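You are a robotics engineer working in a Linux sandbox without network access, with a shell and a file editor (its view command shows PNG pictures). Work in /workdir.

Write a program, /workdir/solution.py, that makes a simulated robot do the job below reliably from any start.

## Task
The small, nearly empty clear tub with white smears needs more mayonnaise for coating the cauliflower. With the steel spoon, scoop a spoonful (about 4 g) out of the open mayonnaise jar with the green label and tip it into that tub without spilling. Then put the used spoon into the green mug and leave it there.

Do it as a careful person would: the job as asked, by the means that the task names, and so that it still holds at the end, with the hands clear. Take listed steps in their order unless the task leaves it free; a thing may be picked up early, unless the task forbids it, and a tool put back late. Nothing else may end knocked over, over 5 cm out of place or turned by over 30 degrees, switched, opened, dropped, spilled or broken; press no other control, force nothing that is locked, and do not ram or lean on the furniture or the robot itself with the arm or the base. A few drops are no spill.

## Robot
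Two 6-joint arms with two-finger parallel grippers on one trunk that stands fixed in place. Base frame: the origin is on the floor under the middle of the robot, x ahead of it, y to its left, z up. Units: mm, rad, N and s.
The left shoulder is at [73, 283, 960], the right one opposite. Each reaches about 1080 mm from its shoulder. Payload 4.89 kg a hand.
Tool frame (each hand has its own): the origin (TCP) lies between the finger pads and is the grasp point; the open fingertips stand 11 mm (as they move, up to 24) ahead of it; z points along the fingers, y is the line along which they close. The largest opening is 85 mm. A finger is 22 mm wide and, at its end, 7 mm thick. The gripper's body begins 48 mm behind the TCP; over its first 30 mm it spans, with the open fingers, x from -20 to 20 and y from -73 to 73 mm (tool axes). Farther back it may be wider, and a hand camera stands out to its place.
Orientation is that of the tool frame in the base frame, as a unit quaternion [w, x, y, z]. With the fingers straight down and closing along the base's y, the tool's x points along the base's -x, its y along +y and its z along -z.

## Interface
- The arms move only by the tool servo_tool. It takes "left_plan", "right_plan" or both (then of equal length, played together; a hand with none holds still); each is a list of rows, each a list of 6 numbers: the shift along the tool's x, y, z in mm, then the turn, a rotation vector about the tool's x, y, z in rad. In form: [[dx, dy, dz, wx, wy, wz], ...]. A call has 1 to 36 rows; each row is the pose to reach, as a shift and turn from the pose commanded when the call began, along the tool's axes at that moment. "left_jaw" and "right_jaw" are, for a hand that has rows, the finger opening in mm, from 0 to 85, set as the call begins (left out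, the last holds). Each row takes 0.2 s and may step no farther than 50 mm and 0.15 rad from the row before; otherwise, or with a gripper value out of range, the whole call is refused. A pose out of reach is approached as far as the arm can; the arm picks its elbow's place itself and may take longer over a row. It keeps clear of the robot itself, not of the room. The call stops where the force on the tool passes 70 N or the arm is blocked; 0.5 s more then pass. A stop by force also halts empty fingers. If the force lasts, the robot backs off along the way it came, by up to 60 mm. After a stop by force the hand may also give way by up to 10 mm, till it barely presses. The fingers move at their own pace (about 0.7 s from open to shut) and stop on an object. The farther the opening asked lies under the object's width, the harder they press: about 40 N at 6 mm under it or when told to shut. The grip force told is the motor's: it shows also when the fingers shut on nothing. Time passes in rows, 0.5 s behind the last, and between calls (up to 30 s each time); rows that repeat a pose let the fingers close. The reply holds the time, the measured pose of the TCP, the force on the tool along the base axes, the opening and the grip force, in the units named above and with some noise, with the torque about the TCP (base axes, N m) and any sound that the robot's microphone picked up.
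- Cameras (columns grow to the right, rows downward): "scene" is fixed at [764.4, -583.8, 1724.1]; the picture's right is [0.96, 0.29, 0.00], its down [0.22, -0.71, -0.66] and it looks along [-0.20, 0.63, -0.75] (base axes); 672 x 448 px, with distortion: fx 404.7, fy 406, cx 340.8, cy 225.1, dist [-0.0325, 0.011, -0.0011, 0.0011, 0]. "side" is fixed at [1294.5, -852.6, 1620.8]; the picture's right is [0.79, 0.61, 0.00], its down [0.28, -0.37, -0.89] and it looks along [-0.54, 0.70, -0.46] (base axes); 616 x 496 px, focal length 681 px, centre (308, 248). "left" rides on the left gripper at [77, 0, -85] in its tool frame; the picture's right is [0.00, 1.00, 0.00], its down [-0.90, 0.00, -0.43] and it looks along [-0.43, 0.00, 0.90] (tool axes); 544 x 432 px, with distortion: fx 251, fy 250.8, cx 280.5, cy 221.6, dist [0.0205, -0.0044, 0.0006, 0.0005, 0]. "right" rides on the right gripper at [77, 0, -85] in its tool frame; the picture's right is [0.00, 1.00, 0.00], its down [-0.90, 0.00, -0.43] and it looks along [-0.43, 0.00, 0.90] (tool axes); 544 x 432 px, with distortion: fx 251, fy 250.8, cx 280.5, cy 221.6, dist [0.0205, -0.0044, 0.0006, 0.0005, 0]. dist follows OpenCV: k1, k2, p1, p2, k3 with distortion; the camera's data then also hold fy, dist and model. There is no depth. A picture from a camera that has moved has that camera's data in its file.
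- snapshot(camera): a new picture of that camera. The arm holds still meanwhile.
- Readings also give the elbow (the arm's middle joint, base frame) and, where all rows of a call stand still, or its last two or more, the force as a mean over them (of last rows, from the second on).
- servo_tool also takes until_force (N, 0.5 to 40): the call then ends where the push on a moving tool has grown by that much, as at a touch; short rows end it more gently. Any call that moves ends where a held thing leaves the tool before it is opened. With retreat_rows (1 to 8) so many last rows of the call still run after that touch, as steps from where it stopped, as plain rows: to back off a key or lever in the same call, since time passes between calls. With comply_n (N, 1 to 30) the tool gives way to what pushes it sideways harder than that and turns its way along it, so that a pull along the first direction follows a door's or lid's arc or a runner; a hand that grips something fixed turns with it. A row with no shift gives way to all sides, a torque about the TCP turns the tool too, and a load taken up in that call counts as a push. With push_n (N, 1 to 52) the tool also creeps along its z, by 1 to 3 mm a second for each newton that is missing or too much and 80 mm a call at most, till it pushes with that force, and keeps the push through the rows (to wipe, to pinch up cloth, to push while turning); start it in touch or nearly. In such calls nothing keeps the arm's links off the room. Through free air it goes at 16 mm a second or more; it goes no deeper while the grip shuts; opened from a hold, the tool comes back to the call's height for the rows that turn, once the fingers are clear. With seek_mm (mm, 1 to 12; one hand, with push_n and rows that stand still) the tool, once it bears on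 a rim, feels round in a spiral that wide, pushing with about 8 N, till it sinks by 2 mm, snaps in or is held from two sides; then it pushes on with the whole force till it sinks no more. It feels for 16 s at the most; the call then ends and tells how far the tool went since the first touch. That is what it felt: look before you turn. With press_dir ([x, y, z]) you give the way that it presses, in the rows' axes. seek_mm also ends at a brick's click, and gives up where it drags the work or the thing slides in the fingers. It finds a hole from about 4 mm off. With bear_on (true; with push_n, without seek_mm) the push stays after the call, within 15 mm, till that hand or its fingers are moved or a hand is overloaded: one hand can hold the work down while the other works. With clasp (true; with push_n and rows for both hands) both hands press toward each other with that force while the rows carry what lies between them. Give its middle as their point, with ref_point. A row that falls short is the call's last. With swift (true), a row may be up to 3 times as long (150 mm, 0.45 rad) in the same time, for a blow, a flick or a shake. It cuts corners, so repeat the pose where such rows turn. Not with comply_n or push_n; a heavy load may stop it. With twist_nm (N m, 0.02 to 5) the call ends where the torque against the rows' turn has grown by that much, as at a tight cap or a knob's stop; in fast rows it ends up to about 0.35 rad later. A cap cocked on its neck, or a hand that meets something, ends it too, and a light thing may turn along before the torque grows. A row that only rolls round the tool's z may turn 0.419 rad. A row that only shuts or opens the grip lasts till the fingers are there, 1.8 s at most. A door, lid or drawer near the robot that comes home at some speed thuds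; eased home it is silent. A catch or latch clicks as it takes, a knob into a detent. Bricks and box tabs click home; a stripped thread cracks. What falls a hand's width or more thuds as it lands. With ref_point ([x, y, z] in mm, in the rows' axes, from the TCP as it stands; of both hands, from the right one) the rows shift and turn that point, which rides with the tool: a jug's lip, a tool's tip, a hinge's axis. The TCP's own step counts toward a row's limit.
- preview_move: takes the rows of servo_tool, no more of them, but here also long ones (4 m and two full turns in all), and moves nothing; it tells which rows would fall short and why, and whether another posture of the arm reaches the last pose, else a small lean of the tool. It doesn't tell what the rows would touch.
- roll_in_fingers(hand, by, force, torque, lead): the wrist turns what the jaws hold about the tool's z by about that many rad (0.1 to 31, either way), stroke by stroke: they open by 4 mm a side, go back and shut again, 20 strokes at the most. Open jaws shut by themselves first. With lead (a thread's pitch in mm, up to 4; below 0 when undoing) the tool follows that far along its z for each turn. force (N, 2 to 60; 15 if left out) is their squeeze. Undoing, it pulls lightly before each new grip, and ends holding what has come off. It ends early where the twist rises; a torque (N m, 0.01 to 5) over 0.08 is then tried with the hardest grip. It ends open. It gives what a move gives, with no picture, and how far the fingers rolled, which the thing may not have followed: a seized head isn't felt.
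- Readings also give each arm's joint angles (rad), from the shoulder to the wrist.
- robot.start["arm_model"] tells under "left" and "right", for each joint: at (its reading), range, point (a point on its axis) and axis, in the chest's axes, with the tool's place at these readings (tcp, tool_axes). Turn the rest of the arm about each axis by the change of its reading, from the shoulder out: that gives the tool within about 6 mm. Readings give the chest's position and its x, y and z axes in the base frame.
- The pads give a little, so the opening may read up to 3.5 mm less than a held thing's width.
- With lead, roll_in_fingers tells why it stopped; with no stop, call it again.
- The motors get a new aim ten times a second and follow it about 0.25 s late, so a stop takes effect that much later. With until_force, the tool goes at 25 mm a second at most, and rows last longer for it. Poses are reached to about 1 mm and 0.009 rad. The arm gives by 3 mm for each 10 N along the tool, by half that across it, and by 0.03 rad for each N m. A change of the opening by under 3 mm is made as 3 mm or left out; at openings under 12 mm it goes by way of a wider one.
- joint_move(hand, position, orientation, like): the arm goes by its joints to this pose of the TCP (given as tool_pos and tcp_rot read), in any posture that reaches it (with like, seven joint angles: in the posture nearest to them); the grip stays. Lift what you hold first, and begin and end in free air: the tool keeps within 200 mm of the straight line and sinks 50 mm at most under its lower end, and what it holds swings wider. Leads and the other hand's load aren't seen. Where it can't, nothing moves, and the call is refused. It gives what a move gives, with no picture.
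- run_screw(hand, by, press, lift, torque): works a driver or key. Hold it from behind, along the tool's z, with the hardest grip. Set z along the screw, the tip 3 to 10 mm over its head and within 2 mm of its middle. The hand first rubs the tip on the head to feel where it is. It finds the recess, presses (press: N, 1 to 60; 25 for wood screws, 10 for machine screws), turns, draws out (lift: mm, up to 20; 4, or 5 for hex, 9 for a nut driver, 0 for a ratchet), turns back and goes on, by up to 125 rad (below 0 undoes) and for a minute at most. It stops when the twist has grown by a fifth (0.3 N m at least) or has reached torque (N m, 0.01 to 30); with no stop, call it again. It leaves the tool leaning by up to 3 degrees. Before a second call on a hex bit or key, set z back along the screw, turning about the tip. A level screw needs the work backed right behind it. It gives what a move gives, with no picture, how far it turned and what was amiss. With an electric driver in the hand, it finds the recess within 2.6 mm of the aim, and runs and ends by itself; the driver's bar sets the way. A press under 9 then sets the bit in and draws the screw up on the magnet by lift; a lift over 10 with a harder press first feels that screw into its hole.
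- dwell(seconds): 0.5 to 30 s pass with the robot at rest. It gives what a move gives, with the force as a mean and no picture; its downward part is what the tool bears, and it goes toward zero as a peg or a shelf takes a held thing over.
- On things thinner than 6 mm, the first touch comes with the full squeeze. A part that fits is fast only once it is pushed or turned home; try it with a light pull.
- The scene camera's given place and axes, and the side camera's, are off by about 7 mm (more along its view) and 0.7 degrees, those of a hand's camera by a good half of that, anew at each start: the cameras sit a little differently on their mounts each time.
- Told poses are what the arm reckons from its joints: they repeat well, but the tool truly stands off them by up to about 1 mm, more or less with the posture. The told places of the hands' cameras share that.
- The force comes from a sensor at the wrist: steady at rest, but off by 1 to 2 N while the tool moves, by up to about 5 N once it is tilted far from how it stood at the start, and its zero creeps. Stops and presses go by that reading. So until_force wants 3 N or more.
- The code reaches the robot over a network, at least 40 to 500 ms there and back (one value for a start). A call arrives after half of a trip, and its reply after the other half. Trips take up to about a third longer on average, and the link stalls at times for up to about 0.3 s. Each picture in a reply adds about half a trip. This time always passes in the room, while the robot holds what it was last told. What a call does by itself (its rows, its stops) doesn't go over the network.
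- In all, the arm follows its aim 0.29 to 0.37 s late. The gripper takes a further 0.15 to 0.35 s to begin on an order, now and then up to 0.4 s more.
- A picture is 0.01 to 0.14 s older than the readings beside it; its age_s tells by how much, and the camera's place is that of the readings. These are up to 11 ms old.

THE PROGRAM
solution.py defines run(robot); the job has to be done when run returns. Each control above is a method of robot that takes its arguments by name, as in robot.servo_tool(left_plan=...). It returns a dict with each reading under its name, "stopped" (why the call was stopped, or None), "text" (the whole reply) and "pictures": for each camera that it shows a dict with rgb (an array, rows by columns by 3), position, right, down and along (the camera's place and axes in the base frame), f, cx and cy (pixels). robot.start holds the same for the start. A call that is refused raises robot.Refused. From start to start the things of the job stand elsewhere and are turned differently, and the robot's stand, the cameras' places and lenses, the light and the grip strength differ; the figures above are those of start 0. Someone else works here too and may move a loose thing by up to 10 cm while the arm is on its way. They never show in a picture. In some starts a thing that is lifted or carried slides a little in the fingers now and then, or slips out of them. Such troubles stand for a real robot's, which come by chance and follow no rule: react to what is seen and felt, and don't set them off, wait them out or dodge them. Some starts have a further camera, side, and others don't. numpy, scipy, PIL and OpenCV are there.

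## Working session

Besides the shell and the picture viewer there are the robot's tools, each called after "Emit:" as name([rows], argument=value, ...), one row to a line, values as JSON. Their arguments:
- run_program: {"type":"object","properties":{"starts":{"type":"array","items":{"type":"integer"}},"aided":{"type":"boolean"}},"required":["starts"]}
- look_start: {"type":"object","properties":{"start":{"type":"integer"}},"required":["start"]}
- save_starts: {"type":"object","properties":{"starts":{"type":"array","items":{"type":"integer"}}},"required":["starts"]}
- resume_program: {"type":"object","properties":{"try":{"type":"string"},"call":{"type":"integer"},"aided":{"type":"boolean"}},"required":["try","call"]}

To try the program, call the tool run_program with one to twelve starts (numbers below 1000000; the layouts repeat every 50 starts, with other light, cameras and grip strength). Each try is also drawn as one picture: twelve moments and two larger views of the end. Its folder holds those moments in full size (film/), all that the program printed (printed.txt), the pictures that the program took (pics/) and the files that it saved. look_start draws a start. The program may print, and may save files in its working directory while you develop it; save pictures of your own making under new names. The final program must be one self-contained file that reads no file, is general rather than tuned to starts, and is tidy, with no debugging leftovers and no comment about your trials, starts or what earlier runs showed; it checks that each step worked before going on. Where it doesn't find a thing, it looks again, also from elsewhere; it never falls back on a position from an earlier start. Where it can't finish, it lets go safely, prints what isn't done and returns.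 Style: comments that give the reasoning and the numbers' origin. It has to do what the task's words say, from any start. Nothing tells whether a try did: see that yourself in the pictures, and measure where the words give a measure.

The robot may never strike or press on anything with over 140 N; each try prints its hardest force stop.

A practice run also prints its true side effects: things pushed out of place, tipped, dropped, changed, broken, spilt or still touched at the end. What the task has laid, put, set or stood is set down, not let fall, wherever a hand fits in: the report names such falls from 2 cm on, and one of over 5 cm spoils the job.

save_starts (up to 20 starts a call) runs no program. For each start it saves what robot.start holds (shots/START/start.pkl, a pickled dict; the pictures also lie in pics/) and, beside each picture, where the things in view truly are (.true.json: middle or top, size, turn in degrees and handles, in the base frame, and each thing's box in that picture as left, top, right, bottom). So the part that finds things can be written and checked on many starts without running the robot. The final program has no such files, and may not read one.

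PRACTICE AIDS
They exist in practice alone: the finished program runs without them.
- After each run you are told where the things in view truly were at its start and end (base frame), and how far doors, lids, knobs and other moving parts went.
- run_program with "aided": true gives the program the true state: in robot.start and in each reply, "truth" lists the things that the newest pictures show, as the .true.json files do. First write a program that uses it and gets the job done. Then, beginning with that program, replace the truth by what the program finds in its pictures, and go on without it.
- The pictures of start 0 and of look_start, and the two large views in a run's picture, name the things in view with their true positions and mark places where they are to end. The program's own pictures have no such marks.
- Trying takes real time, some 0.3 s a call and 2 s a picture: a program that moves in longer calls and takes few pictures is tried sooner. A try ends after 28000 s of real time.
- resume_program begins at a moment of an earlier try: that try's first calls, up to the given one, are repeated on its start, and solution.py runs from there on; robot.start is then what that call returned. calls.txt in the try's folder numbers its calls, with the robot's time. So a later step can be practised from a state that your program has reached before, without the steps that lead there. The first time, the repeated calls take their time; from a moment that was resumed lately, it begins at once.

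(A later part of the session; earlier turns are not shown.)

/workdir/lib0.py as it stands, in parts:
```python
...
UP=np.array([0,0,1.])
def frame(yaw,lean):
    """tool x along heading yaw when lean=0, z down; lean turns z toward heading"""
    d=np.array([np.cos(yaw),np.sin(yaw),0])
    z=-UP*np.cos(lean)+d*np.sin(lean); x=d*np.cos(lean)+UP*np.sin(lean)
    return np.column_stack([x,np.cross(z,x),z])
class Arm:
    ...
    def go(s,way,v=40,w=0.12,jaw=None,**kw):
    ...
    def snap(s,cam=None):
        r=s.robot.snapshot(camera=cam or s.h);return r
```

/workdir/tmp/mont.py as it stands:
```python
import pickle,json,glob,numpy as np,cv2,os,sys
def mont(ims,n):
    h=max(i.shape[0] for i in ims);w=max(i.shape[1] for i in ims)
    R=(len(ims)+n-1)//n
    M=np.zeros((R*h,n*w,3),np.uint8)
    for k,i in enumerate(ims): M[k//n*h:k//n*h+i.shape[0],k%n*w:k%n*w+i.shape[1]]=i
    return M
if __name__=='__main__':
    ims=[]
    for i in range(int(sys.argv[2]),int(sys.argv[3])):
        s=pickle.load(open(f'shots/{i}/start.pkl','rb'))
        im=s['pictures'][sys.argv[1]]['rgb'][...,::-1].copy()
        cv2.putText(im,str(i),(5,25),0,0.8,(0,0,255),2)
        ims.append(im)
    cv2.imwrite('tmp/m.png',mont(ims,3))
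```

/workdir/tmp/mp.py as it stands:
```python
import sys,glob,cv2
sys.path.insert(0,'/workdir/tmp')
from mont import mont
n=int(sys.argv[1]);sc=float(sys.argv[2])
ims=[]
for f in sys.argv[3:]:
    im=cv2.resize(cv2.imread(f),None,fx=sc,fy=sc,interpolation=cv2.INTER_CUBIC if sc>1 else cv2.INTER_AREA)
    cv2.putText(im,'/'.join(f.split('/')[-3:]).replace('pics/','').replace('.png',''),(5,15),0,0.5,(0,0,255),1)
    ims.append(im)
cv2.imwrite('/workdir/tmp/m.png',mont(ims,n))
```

View /workdir/tmp/m.png

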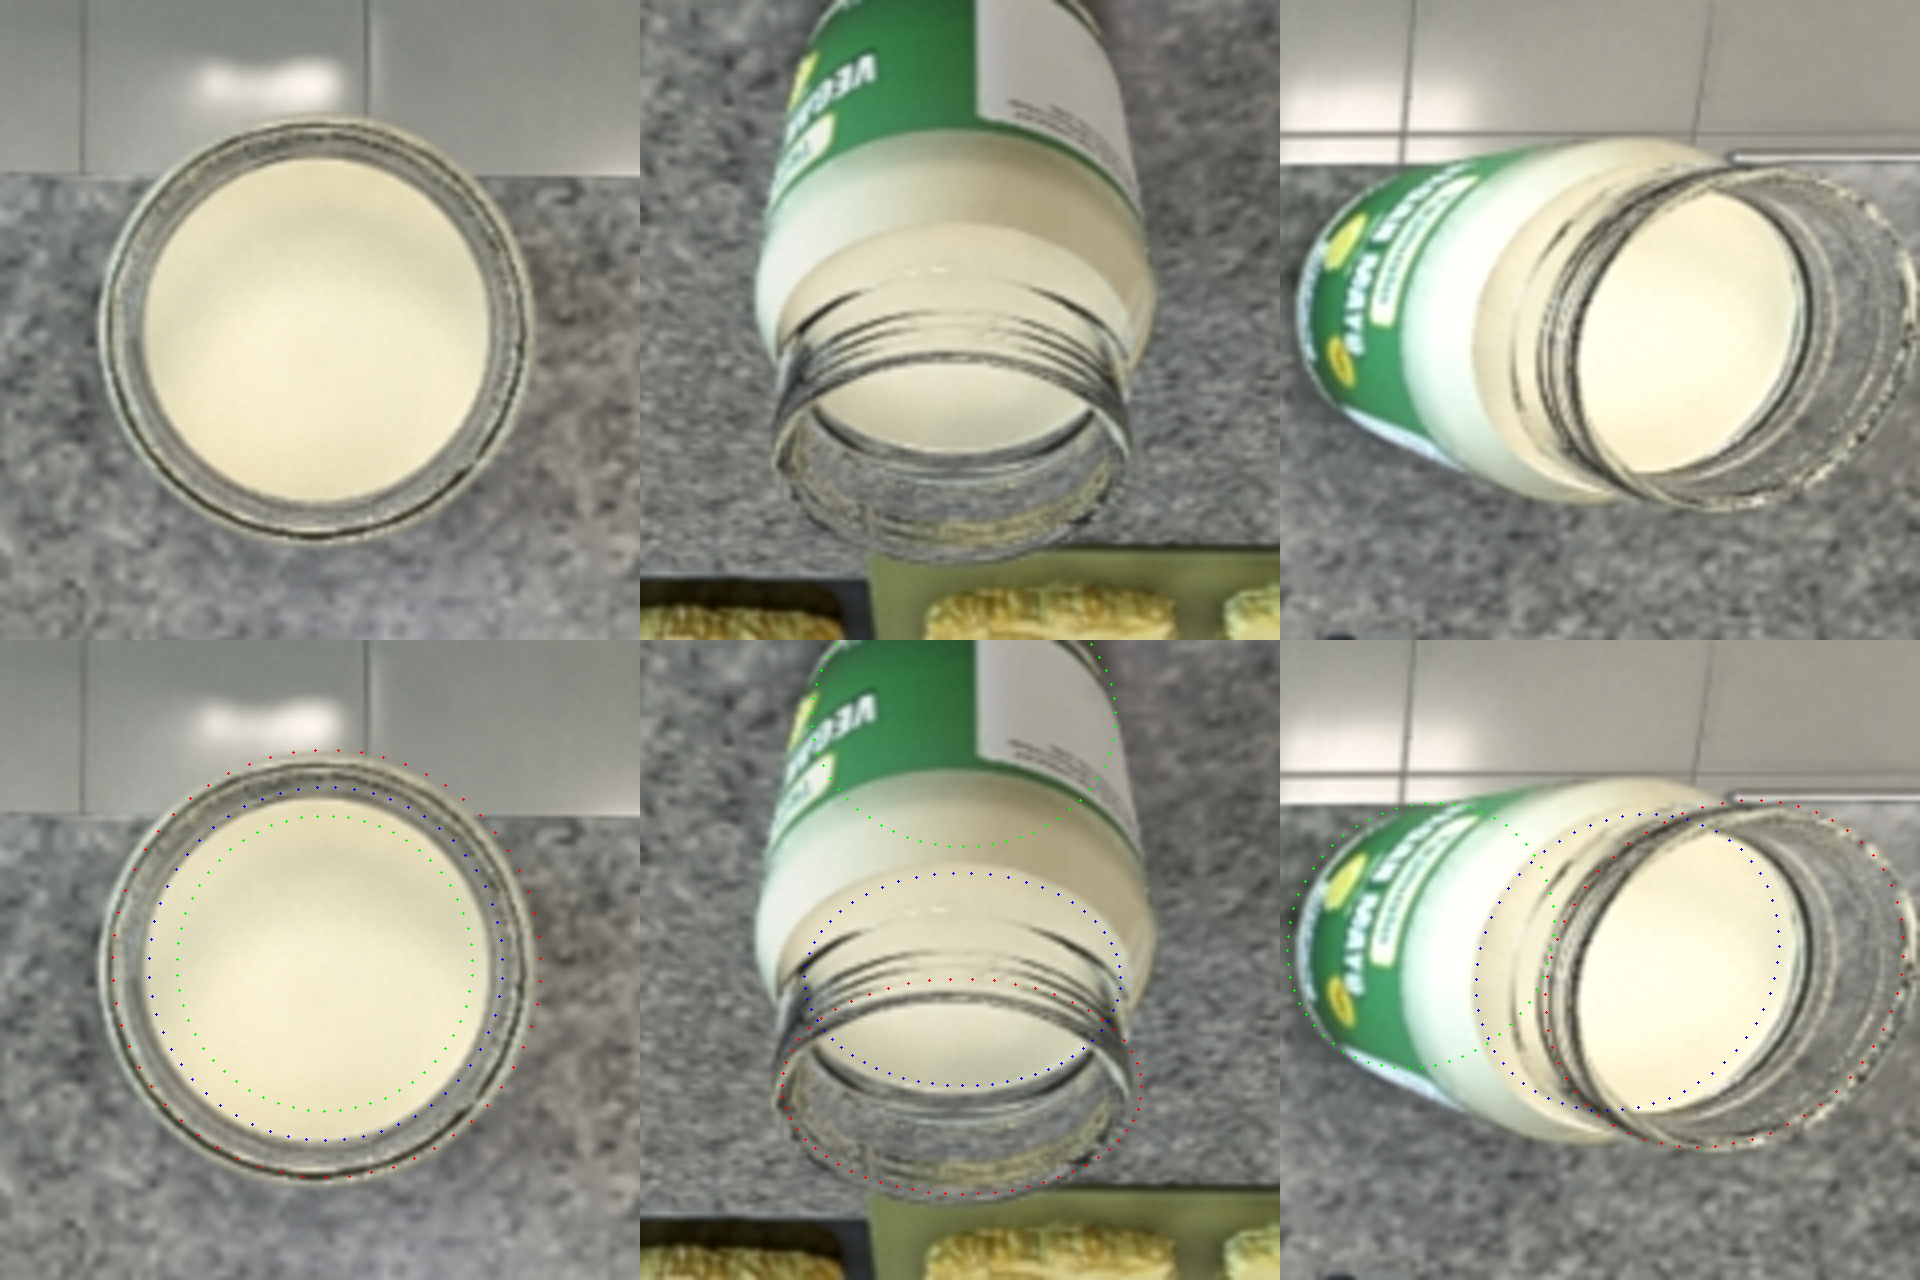

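```bash
cd /workdir; cat > e2.py <<'E'
def run(robot):
    T={t['name']:t for t in robot.start['truth']}
    L=Arm(robot,'left');Rr=Arm(robot,'right')
    sp=T['spoon'];yaw=np.radians(sp['yaw']);d=np.array([np.cos(yaw),np.sin(yaw),0]);c=np.array(sp['centre']);c[2]=900
    lean=np.radians(40)
    R=frame(yaw,lean)
    # finger corner lands at s=-55
    corner=R@np.array([-11,0,24.])
    p=c-55*d-corner
    L.go([(L.p,frame(-np.pi/2,0)),(p+[0,0,150],R)],jaw=30);print(L.p-p,L.r['left_joint angles'])
    L.snap()
    L.go([(p+[0,0,12],R)]);L.snap()
    r=L.go([(p+[0,0,-6],R)],v=2,until_force=4);print(r['text']);print('touch',L.p-p)
    r=L.go([(L.p+[0,0,2.5],R)]);print(L.p-p,r['left_ft_force'])
    r=L.go([(L.p,R)]*5,jaw=0);print(r['text'])
    L.snap()
    p0=L.p.copy();print('grasp',L.p,L.R.tolist(),'spoon',c,yaw)
    r=L.go([(L.p+[0,0,40],R)],v=15);r=L.snap();print(r['truth'])
    # side view by right hand
    R2=frame(0,lean)
    R2=frame(np.radians(-45),lean)
    L.go([(L.p+[0,0,200],R),([520,150,1200],R2)]);r=L.snap();print(r['truth']);print(L.r['text'])
    d2=np.array([np.cos(-np.pi/4),np.sin(-np.pi/4),0])
    cc=L.p+R2@R.T@(c+[0,0,9]-p0)
    Rv=frame(np.radians(45)+np.pi,np.radians(25.5-85))
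    cam=cc-170*(Rv@np.array([-0.4316,0,0.9021]))
    pv=cam-Rv@np.array([77,0,-85.])
    Rr.go([(pv+[-60,-100,30],Rv),(pv,Rv)]);print(Rr.p-pv,Rr.r['text']);r=Rr.snap();print(r['truth'])
    robot.snapshot(camera='scene');robot.snapshot(camera='side')
E
cat lib0.py e2.py > solution.py
```

```text
(no output)
```

Emit:
run_program(starts=[18], aided=true)

```text
start 18: the program ran to its end; ended at 27 s after 16 calls; force stops 0; side effects: none; picture: runs/004_start18/film.png
truly, at the start (base frame, mm): spoon middle [703.0, 443.0, 909.0], turned -54.0 degrees; vegan mayonnaise jar middle [627.0, 149.0, 963.0], turned 83.0 degrees; mayonnaise tub middle [645.0, -75.0, 920.0], turned -93.0 degrees; mug middle [598.0, -244.0, 947.0], turned 135.0 degrees
truly, at the end (base frame, mm): spoon middle [740.0, 526.0, 909.0], turned -59.0 degrees; vegan mayonnaise jar middle [627.0, 149.0, 963.0], turned 83.0 degrees; mayonnaise tub middle [645.0, -75.0, 920.0], turned -93.0 degrees; mug middle [598.0, -244.0, 947.0], turned 135.0 degrees; narrow cauliflower slice middle [850.0, 118.0, 915.0], turned -82.0 degrees
truly, parts that move: kitchen scale tare button slides from 0 (shut) to 2 (open) mm: -0 at the start, -0 to -0 on the way, -0 at the end; top left drawer unit drawer slides from 0 (shut) to 475 (open) mm: 0 at the start, 0 to 0 on the way, 0 at the end; cooker oven dial turns from 0 (shut) to 260 (open) degrees: 0 at the start, 0 to 0 on the way, 0 at the end; second left drawer unit drawer slides from 0 (shut) to 475 (open) mm: 0 at the start, 0 to 0 on the way, 0 at the end; cooker front right knob turns from 180 (shut) to 0 (open) degrees: 180 at the start, 180 to 180 on the way, 180 at the end; third left drawer unit drawer slides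 from 0 (shut) to 475 (open) mm: 0 at the start, 0 to 0 on the way, 0 at the end
pos: [518.4, 149.7, 1199.4]
left_tcp_rot: [0.126, 0.869, -0.361, 0.315]
left_ft_force: [-0.6, 1.1, -1.1]
left_torque: [-0.18, -0.09, -0.01]
left_opening: 0.0
left_grasp_force: 24.3
left_joint angles: [0.08, -0.272, 0.0, 1.939, 2.234, 1.15, 2.559]
left_elbow: [-55.0, 422.1, 1369.0]
right_tool_pos: [361.6, -141.0, 1309.5]
right_tcp_rot: [0.0, 0.001, 1.0, 0.002]
right_ft_force: [0.2, 0.8, -0.1]
right_torque: [-0.11, 0.04, -0.01]
right_opening: 85.1
right_grasp_force: 0.1
right_joint angles: [0.412, -0.154, 0.0, 1.271, 1.119, 1.567, 0.414]
right_elbow: [-1.9, -440.1, 1380.1]
left joints allow a turn about the tool's z of: [5.585, -0.349]
chest position: [-0.1, 0.0, 960.1]
chest axes: [[1.0, 0.0, 0.0], [0.0, 1.0, 0.0], [0.0, 0.0, 1.0]]
[-0.62323758  0.47304532  0.18020953] clock: 25.3
left_tool_pos: [518.3, 149.8, 1199.5]
left_tcp_rot: [0.127, 0.868, -0.362, 0.315]
left_ft_force: [0.7, 1.1, -0.7]
left_torque: [-0.16, 0.04, -0.1]
left_opening: 0.0
left_grasp_force: 24.1
left_joint angles: [0.079, -0.274, 0.0, 1.941, 2.232, 1.147, 2.557]
left_elbow: [-55.0, 422.1, 1369.0]
right_tool_pos: [521.6, 66.2, 1219.7]
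right_tcp_rot: [0.459, -0.334, 0.802, 0.19]
right_ft_force: [-0.7, -0.7, -0.5]
right_torque: [0.27, -0.25, 0.15]
right_opening: 85.1
right_grasp_force: 0.1
right_joint angles: [0.529, 0.045, 0.0, 1.857, 2.927, 1.349, -0.136]
right_elbow: [73.0, -403.9, 1384.9]
right joints allow a turn about the tool's z of: [3.142, -2.793]
chest position: [0.0, 0.0, 960.1]
chest axes: [[1.0, 0.0001, 0.0], [-0.0001, 1.0, 0.0], [0.0, 0.0, 1.0]]
[{'name': 'spoon', 'centre': [740.0, 526.0, 909.0], 'size': [189.0, 39.0, 18.0], 'yaw': -59.0, 'tilt': 17, 'foot_top_z': [894.0, 924.0], 'handles': [[726.0, 548.0, 909.0]]}, {'name': 'vegan mayonnaise jar', 'centre': [627.0, 149.0, 963.0], 'size': [84.0, 84.0, 126.0], 'yaw': 83.0, 'tilt': 0, 'foot_top_z': [900.0, 1026.0]}, {'name': 'mayonnaise tub', 'centre': [645.0, -75.0, 920.0], 'size': [152.0, 149.0, 40.0], 'yaw': -93.0, 'tilt': 0, 'foot_top_z': [900.0, 940.0]}, {'name': 'mug', 'centre': [598.0, -244.0, 947.0], 'size': [116.0, 78.0, 95.0], 'yaw': 135.0, 'tilt': 0, 'foot_top_z': [900.0, 995.0], 'handles': [[561.0, -206.0, 955.0]]}, {'name': 'narrow cauliflower slice', 'centre': [850.0, 118.0, 915.0], 'size': [119.0, 62.0, 16.0], 'yaw': -82.0, 'tilt': 0, 'foot_top_z': [907.0, 923.0]}, {'name': 'big cauliflower slice', 'centre': [847.0, 260.0, 915.0], 'size': [129.0, 78.0, 16.0], 'yaw': 82.0, 'tilt': 0, 'foot_top_z': [907.0, 923.0]}]
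```

```bash
cd /workdir; grep -v "^right\|^chest\|^left_el" runs/004_start18/printed.txt | cut -c1-260 | head -50; python3 tmp/mp.py 3 1.0 $(ls runs/004_start18/pics/*.png | grep -v 000_)
```

```text
[ -0.55707116   0.24061161 150.44426966] [-0.614, 0.147, 0.0, 1.737, 1.895, 0.871, 1.59]
STOP stopped in row 9 (left hand): the force on the tool changed by as much as was asked; the commanded pose now lies on the row's line, as far along as the tool got
clock: 10.9
left_tool_pos: [666.5, 493.2, 924.7]
left_tcp_rot: [0.156, 0.838, -0.425, 0.305]
left_ft_force: [1.3, 1.0, -0.2]
left_torque: [-0.14, 0.14, -0.11]
left_opening: 30.4
left_grasp_force: 0.1
left_joint angles: [-0.614, 0.326, 0.0, 1.948, 2.288, 0.873, 1.592]
left joints allow a turn about the tool's z of: [4.538, -1.396]
stopped in row 9 (left hand): the force on the tool changed by as much as was asked; the commanded pose now lies on the row's line, as far along as the tool got
touch [-0.05707116  0.04061161 -0.75573034]
[-0.35707116 -0.15938839  1.24426966] [0.6, 0.9, -0.4]
clock: 14.1
left_tool_pos: [666.2, 493.0, 926.7]
left_tcp_rot: [0.155, 0.838, -0.426, 0.305]
left_ft_force: [0.3, 0.4, -0.9]
left_mean force: [0.44, 0.69, -0.74]
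left_torque: [-0.11, 0.0, -0.01]
left_opening: 0.0
left_grasp_force: 24.8
left_joint angles: [-0.614, 0.323, 0.0, 1.946, 2.283, 0.873, 1.592]
left joints allow a turn about the tool's z of: [4.538, -1.396]
grasp [666.2 493.  926.7] [[0.45142040628715885, -0.8079039139862306, 0.37882830220730035], [-0.6189494089551045, -0.5893142280444058, -0.5192401850575057], [0.6427450862835616, -7.993844739551115e-05, -0.7660801183089022]] spoon [703. 443. 900.] -0.9424777960
[{'name': 'spoon', 'centre': [740.0, 526.0, 909.0], 'size': [189.0, 39.0, 18.0], 'yaw': -59.0, 'tilt': 17, 'foot_top_z': [894.0, 924.0], 'handles': [[726.0, 548.0, 909.0]]}, {'name': 'vegan mayonnaise jar', 'centre': [627.0, 149.0, 963.0], 'size': [84.0, 84.0,
[{'name': 'spoon', 'centre': [740.0, 526.0, 909.0], 'size': [189.0, 39.0, 18.0], 'yaw': -59.0, 'tilt': 17, 'foot_top_z': [894.0, 924.0], 'handles': [[726.0, 548.0, 909.0]]}, {'name': 'vegan mayonnaise jar', 'centre': [627.0, 149.0, 963.0], 'size': [84.0, 84.0,
clock: 20.8
left_tool_pos: [518.4, 149.7, 1199.4]
left_tcp_rot: [0.126, 0.869, -0.361, 0.315]
left_ft_force: [-0.6, 1.1, -1.1]
left_torque: [-0.18, -0.09, -0.01]
left_opening: 0.0
left_grasp_force: 24.3
left_joint angles: [0.08, -0.272, 0.0, 1.939, 2.234, 1.15, 2.559]
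left joints allow a turn about the tool's z of: [5.585, -0.349]
[-0.62323758  0.47304532  0.18020953] clock: 25.3
left_tool_pos: [518.3, 149.8, 1199.5]
left_tcp_rot: [0.127, 0.868, -0.362, 0.315]
left_ft_force: [0.7, 1.1, -0.7]
left_torque: [-0.16, 0.04, -0.1]
left_opening: 0.0
left_grasp_force: 24.1
left_joint angles: [0.079, -0.274, 0.0, 1.941, 2.232, 1.147, 2.557]
[{'name': 'spoon', 'centre': [740.0, 526.0, 909.0], 'size': [189.0, 39.0, 18.0], 'yaw': -59.0, 'tilt': 17, 'foot_top_z': [894.0, 924.0], 'handles': [[726.0, 548.0, 909.0]]}, {'name': 'vegan mayonnaise jar', 'centre': [627.0, 149.0, 963.0], 'size': [84.0, 84.0,
```

View /workdir/tmp/m.png

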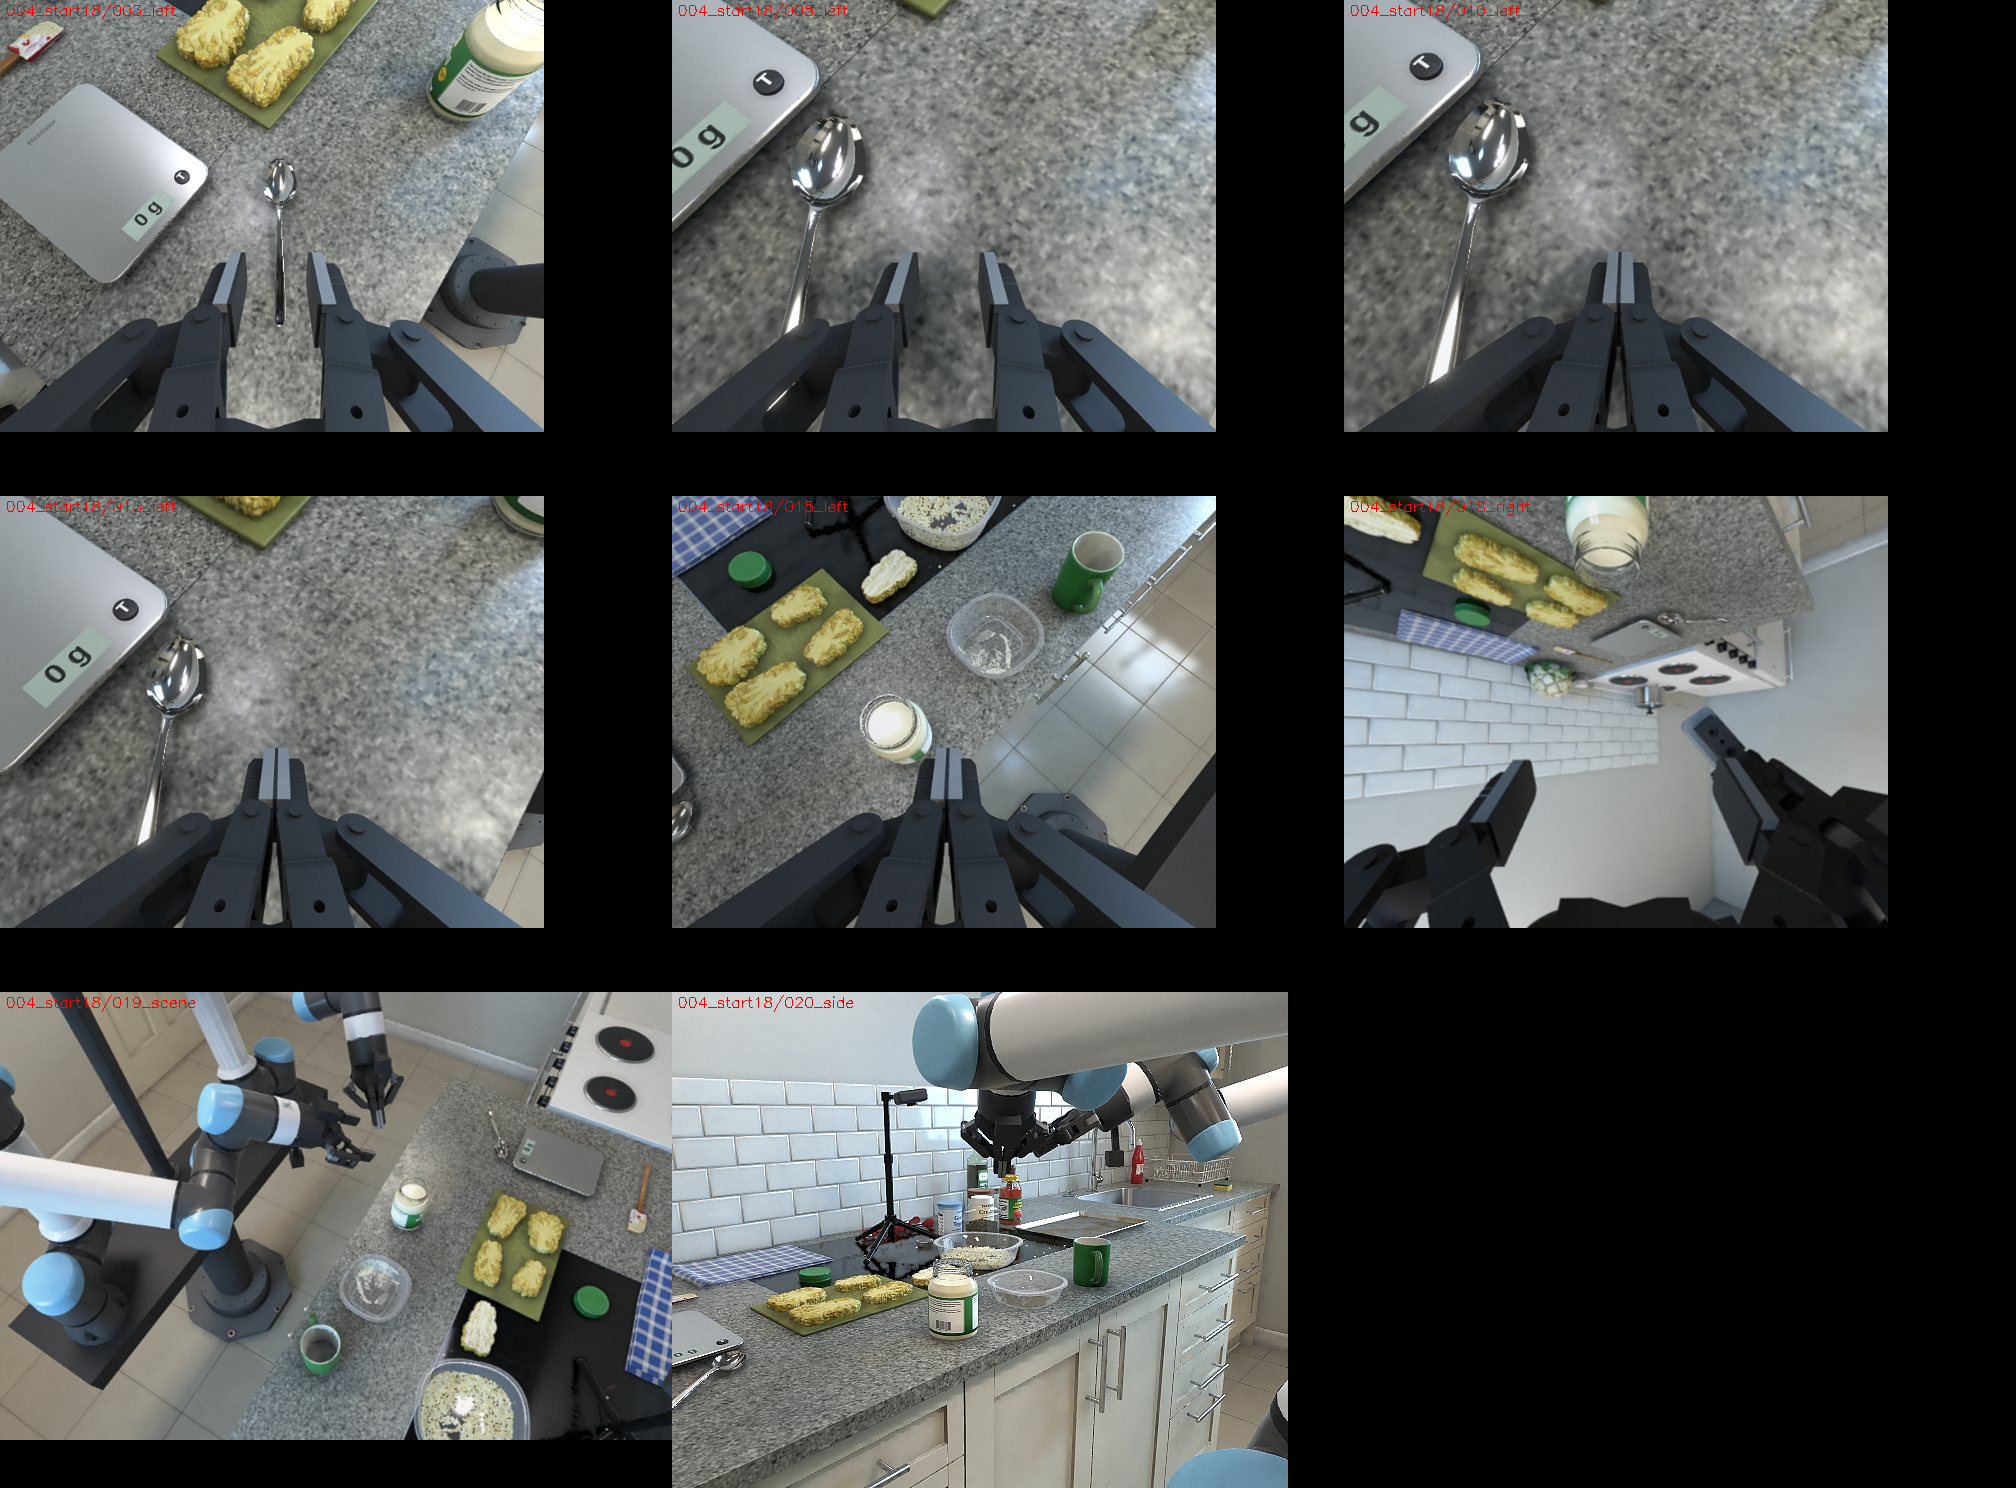

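```bash
cd /workdir; cat >> lib0.py <<'E'
def truth(r,name):
    for t in r['truth']:
        if t['name']==name: return t
def short(r,h): return {k[len(h)+1:]:v for k,v in r.items() if k.startswith(h+'_') and 'elbow' not in k}
def pick(robot,L,lean,s=-55):
    sp=truth(robot.start,'spoon')
    first=True
    while True:
        yaw=np.radians(sp['yaw']);d=np.array([np.cos(yaw),np.sin(yaw),0]);c=np.array(sp['centre']);c[2]=900
        R=frame(yaw,lean)
        p=c+s*d-R@np.array([-11,0,24.])
        L.go(([(L.p,frame(-np.pi/2,0))] if first else [(L.p+[0,0,60],L.R)])+[(p+[0,0,100],R),(p+[0,0,25],R)],jaw=30);first=False
        sp2=truth(L.snap(),'spoon')
        if np.linalg.norm(np.subtract(sp2['centre'],sp['centre']))<2:break
        sp=sp2
    r=L.go([(p+[0,0,-6],R)],v=3,until_force=4);print('touch',L.p-p)
    r=L.go([(L.p+[0,0,2.],R)]);print(L.p-p,r['left_ft_force'])
    r=L.go([(L.p,R)]*5,jaw=0);print(short(r,'left'))
    L.snap()
    # spoon frame in tool frame
    S=np.column_stack([d,np.cross(UP,d),UP])
    G=(L.R.T@(c-L.p),L.R.T@S)
    print('G',G)
    r=L.go([(L.p+[0,0,40],R)],v=15);r=L.snap();print(truth(r,'spoon'))
    return G
E
cat > e2.py <<'E'
def run(robot):
    L=Arm(robot,'left');Rr=Arm(robot,'right')
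    lean=np.radians(40)
    G=pick(robot,L,lean)
    R2=frame(np.radians(-45),lean)
    L.go([(L.p+[0,0,200],L.R),([520,150,1200],R2)]);r=L.snap();print(truth(r,'spoon'));print(short(L.r,'left'))
    cc=L.p+L.R@G[0]+[0,0,9]
    print('cc',cc)
    Rv=frame(np.radians(45)+np.pi,np.radians(25.5-85))
    cam=cc-170*(Rv@np.array([-0.4316,0,0.9021]))
    pv=cam-Rv@np.array([77,0,-85.])
    Rr.go([(pv+[-60,-100,30],Rv),(pv,Rv)]);r=Rr.snap();print(truth(r,'spoon'))
    robot.snapshot(camera='scene');robot.snapshot(camera='side')
E
cat lib0.py e2.py > solution.py
```

```text
(no output)
```

Emit:
run_program(starts=[18], aided=true)

```text
start 18: the program ran to its end; ended at 26 s after 16 calls; force stops 0; side effects: none; picture: runs/005_start18/film.png
truly, at the start (base frame, mm): spoon middle [703.0, 443.0, 909.0], turned -54.0 degrees; vegan mayonnaise jar middle [627.0, 149.0, 963.0], turned 83.0 degrees; mayonnaise tub middle [645.0, -75.0, 920.0], turned -93.0 degrees; mug middle [598.0, -244.0, 947.0], turned 135.0 degrees
truly, at the end (base frame, mm): spoon middle [710.0, 429.0, 909.0], turned -57.0 degrees; vegan mayonnaise jar middle [627.0, 149.0, 963.0], turned 83.0 degrees; mayonnaise tub middle [645.0, -75.0, 920.0], turned -93.0 degrees; mug middle [598.0, -244.0, 947.0], turned 135.0 degrees; kitchen scale tare button middle [834.0, 455.0, 919.0], slid to -0.0 (shut 0.0, open 2.0); big cauliflower slice middle [847.0, 260.0, 915.0], turned 82.0 degrees; kitchen scale middle [920.0, 510.0, 909.0], turned -90.0 degrees; top left drawer unit drawer middle [757.0, 450.0, 780.0], slid to 0.0 (shut 0.0, open 475.0); broad cauliflower slice middle [945.0, 262.0, 915.0], turned 96.0 degrees; chopping board middle [897.0, 188.0, 903.0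], turned -90.0 degrees; narrow cauliflower slice middle [850.0, 118.0, 915.0], turned -82.0 degrees; small cauliflower slice middle [947.0, 125.0, 915.0], turned -100.0 degrees
truly, parts that move: kitchen scale tare button slides from 0 (shut) to 2 (open) mm: -0 at the start, -0 to -0 on the way, -0 at the end; top left drawer unit drawer slides from 0 (shut) to 475 (open) mm: 0 at the start, 0 to 0 on the way, 0 at the end; second left drawer unit drawer slides from 0 (shut) to 475 (open) mm: 0 at the start, 0 to 0 on the way, 0 at the end; cooker oven dial turns from 0 (shut) to 260 (open) degrees: 0 at the start, 0 to 0 on the way, 0 at the end; cooker front right knob turns from 180 (shut) to 0 (open) degrees: 180 at the start, 180 to 180 on the way, 180 at the end; third left drawer unit drawer slides from 0 (shut) to 475 (open) mm: 0 at the start, 0 to 0 on the way, 0 at the end
STOP stopped in row 11 (left hand): the force on the tool changed by as much as was asked; the commanded pose now lies on the row's line, as far along as the tool got
touch [ 0.76197638 -0.18776568 -0.95573034]
[0.26197638 0.01223432 1.44426966] [0.4, 0.4, -1.2]
{'tool_pos': [694.8, 445.8, 927.0], 'tcp_rot': [0.156, 0.835, -0.434, 0.301], 'ft_force': [0.2, 0.3, -0.5], 'mean force': [0.06, 0.46, -0.55], 'torque': [-0.07, 0.01, 0.0], 'opening': 11.2, 'grasp_force': 32.7, 'joint angles': [-0.51, 0.363, 0.0, 1.906, 2.354, 0.883, 1.702]}
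G (array([30.38391033,  0.41882785, 60.21065168]), array([[ 7.70245050e-01,  7.08585115e-04,  6.37747647e-01],
       [ 1.53895483e-03, -9.99998536e-01, -7.47612737e-04],
       [ 6.37746184e-01,  1.55730983e-03, -7.70245013e-01]]))
{'name': 'spoon', 'centre': [731.0, 395.0, 949.0], 'size': [189.0, 39.0, 18.0], 'yaw': -55.0, 'tilt': 4, 'foot_top_z': [938.0, 960.0], 'handles': [[715.0, 417.0, 949.0]]}
STOP stopped in row 4 (left hand): the held thing left the tool; the commanded pose is now the measured one
{'name': 'spoon', 'centre': [710.0, 429.0, 909.0], 'size': [189.0, 39.0, 18.0], 'yaw': -57.0, 'tilt': 14, 'foot_top_z': [895.0, 923.0], 'handles': [[696.0, 451.0, 909.0]]}
{'tool_pos': [693.8, 446.6, 1117.9], 'tcp_rot': [0.157, 0.834, -0.433, 0.304], 'ft_force': [0.5, 0.7, -1.1], 'torque': [-0.15, -0.02, -0.05], 'opening': 0.0, 'grasp_force': 24.3, 'joint angles': [-0.515, 0.159, 0.0, 1.632, 1.874, 0.876, 1.7]}
cc [ 729.17644373  395.70113155 1100.32007488]
{'name': 'spoon', 'centre': [710.0, 429.0, 909.0], 'size': [189.0, 39.0, 18.0], 'yaw': -57.0, 'tilt': 14, 'foot_top_z': [895.0, 923.0], 'handles': [[696.0, 451.0, 909.0]]}
```

```bash
cd /workdir; d=$(ls -d runs/* | tail -1); cat $d/calls.txt | tail -3; python3 tmp/mp.py 3 1.0 $(ls $d/pics/*.png | grep -v 000_)
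```

```text
14 24.9 s snapshot
15 25.5 s snapshot
16 26.0 s snapshot
```

View /workdir/tmp/m.png

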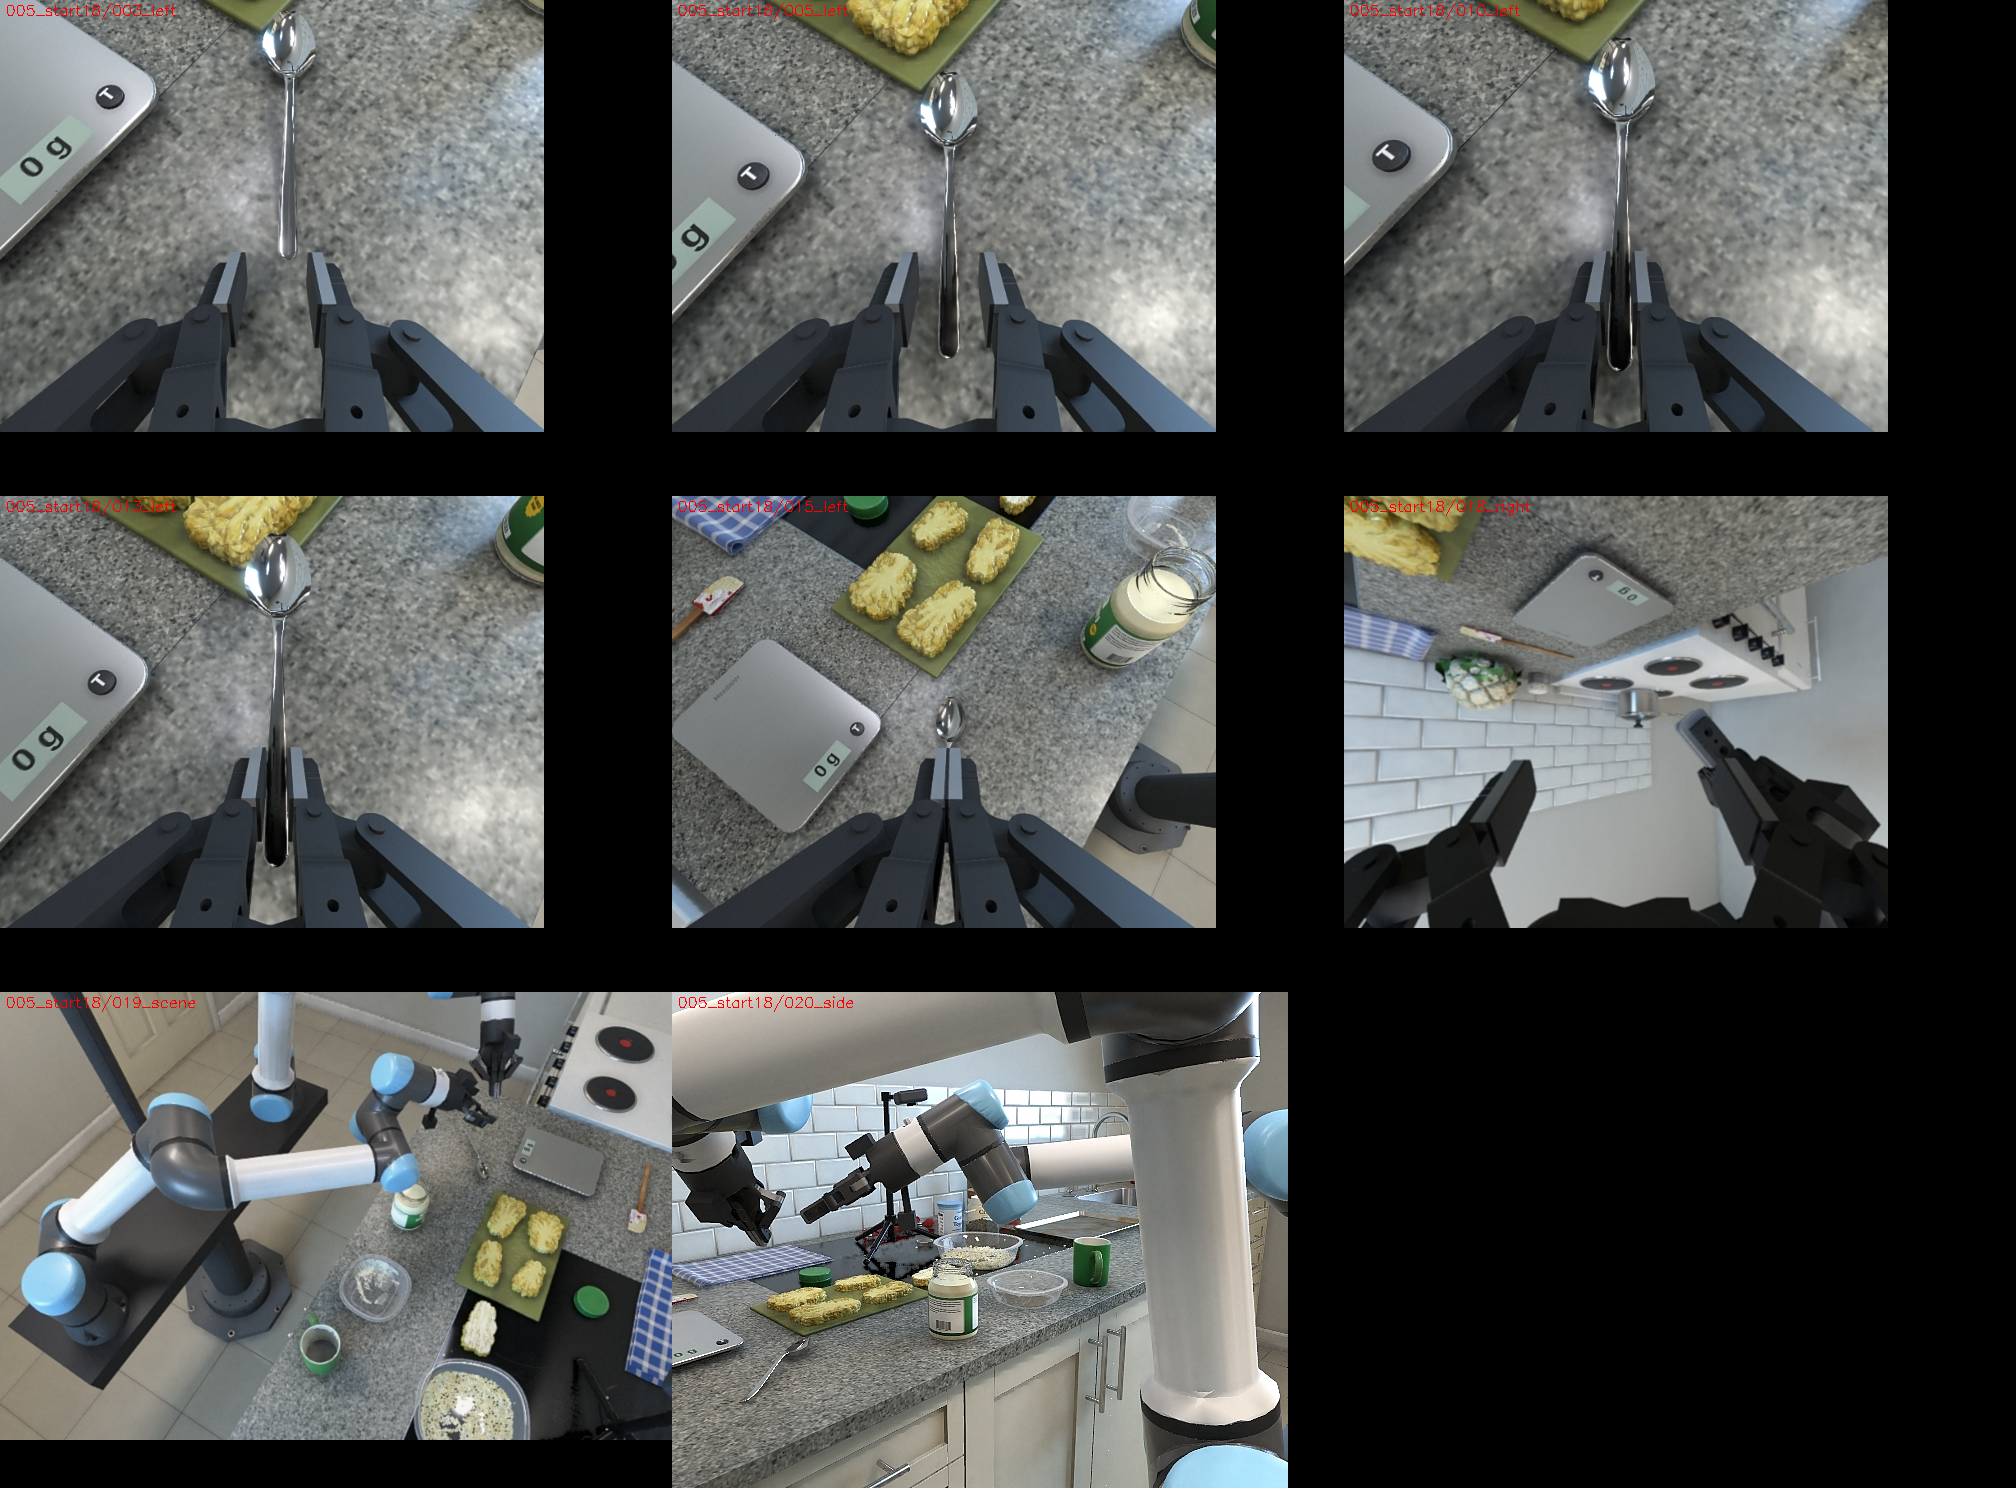

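```bash
cd /workdir; cat >> lib0.py <<'E'
def campose(c,dist,yaw,tilt):
    """camera looks at c from dist; yaw = heading of the tool x; tilt>0 looks toward -heading"""
    R=frame(yaw,np.radians(25.5)-tilt)
    cam=np.array(c,float)-R@np.array([-0.4316,0,0.9021])*dist
    return cam-R@np.array([77,0,-85.]),R
E
cat > e3.py <<'E'
def run(robot):
    L=Arm(robot,'left');Rr=Arm(robot,'right')
    sp=truth(robot.start,'spoon')
    for tilt,dist in [(0,200),(0,170),(40,170),(70,160),(85,160),(89,150)]:
        for k in range(2):
            c=np.array(sp['centre']);yaw=np.radians(sp['yaw']-90)
            L.go([campose(c,dist,yaw,np.radians(tilt))])
            sp2=truth(L.snap(),'spoon');print(sp2,L.r['left_joint angles'])
            if sp2['centre']==sp['centre']:break
            sp=sp2
E
cat lib0.py e3.py > solution.py; cat > tmp/last.sh <<'E'
cd /workdir; d=$(ls -d runs/* | tail -1); python3 tmp/mp.py $1 $2 $(ls $d/pics/*.png | grep -v /000_ | tail -${3:-12})
E
```

```text
(no output)
```

Emit:
run_program(starts=[10], aided=true)

```text
start 10: the program ran to its end; ended at 11 s after 12 calls; force stops 0; side effects: none; picture: runs/006_start10/film.png
truly, at the start (base frame, mm): spoon middle [638.0, 428.0, 909.0], turned -83.0 degrees; vegan mayonnaise jar middle [665.0, 159.0, 963.0], turned 26.0 degrees; mayonnaise tub middle [670.0, -18.0, 920.0], turned 17.0 degrees; mug middle [628.0, -212.0, 947.0], turned 122.0 degrees
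truly, at the end (base frame, mm): spoon middle [638.0, 428.0, 909.0], turned -83.0 degrees; vegan mayonnaise jar middle [665.0, 159.0, 963.0], turned 26.0 degrees; mayonnaise tub middle [670.0, -18.0, 920.0], turned 17.0 degrees; mug middle [628.0, -212.0, 947.0], turned 122.0 degrees; top left drawer unit drawer middle [807.0, 450.0, 780.0], slid to 0.0 (shut 0.0, open 475.0); kitchen scale tare button middle [884.0, 455.0, 919.0], slid to -0.0 (shut 0.0, open 2.0); big cauliflower slice middle [897.0, 260.0, 915.0], turned 82.0 degrees; second left drawer unit drawer middle [807.0, 450.0, 636.0], slid to 0.0 (shut 0.0, open 475.0); kitchen scale middle [970.0, 510.0, 909.0], turned -90.0 degrees; chopping board middle [947.0, 188.0, 903.0], turned -90.0 degrees; broad cauliflower slice middle [995.0, 262.0, 915.0], turned 96.0 degrees; narrow cauliflower slice middle [900.0, 118.0, 915.0], turned -82.0 degrees
truly, parts that move: kitchen scale tare button slides from 0 (shut) to 2 (open) mm: -0 at the start, -0 to -0 on the way, -0 at the end; top left drawer unit drawer slides from 0 (shut) to 475 (open) mm: 0 at the start, 0 to 0 on the way, 0 at the end; second left drawer unit drawer slides from 0 (shut) to 475 (open) mm: 0 at the start, 0 to 0 on the way, 0 at the end; cooker oven dial turns from 0 (shut) to 260 (open) degrees: 0 at the start, 0 to 0 on the way, 0 at the end
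{'name': 'spoon', 'centre': [638.0, 428.0, 909.0], 'size': [189.0, 39.0, 18.0], 'yaw': -83.0, 'tilt': 0, 'foot_top_z': [900.0, 918.0], 'handles': [[635.0, 454.0, 908.0]]} [-0.223, 0.555, 0.0, 1.169, 1.281, 1.614, -0.093]
{'name': 'spoon', 'centre': [638.0, 428.0, 909.0], 'size': [189.0, 39.0, 18.0], 'yaw': -83.0, 'tilt': 0, 'foot_top_z': [900.0, 918.0], 'handles': [[635.0, 454.0, 908.0]]} [-0.223, 0.569, 0.0, 1.227, 1.353, 1.614, -0.094]
{'name': 'spoon', 'centre': [638.0, 428.0, 909.0], 'size': [189.0, 39.0, 18.0], 'yaw': -83.0, 'tilt': 0, 'foot_top_z': [900.0, 918.0], 'handles': [[635.0, 454.0, 908.0]]} [-0.267, 0.119, 0.0, 1.976, 2.346, 1.536, -0.14]
{'name': 'spoon', 'centre': [638.0, 428.0, 909.0], 'size': [189.0, 39.0, 18.0], 'yaw': -83.0, 'tilt': 0, 'foot_top_z': [900.0, 918.0], 'handles': [[635.0, 454.0, 908.0]]} [-0.316, 0.127, 0.0, 2.405, 3.3, 1.44, -0.141]
{'name': 'spoon', 'centre': [638.0, 428.0, 909.0], 'size': [189.0, 39.0, 18.0], 'yaw': -83.0, 'tilt': 0, 'foot_top_z': [900.0, 918.0], 'handles': [[635.0, 454.0, 908.0]]} [-0.358, 0.333, 0.0, 2.538, 3.897, 1.363, -0.12]
{'name': 'spoon', 'centre': [638.0, 428.0, 909.0], 'size': [189.0, 39.0, 18.0], 'yaw': -83.0, 'tilt': 0, 'foot_top_z': [900.0, 918.0], 'handles': [[635.0, 454.0, 908.0]]} [-0.349, 0.433, 0.0, 2.525, 4.058, 1.374, -0.103]
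```

```bash
sh /workdir/tmp/last.sh 3 1.2
```

```text
(no output)
```

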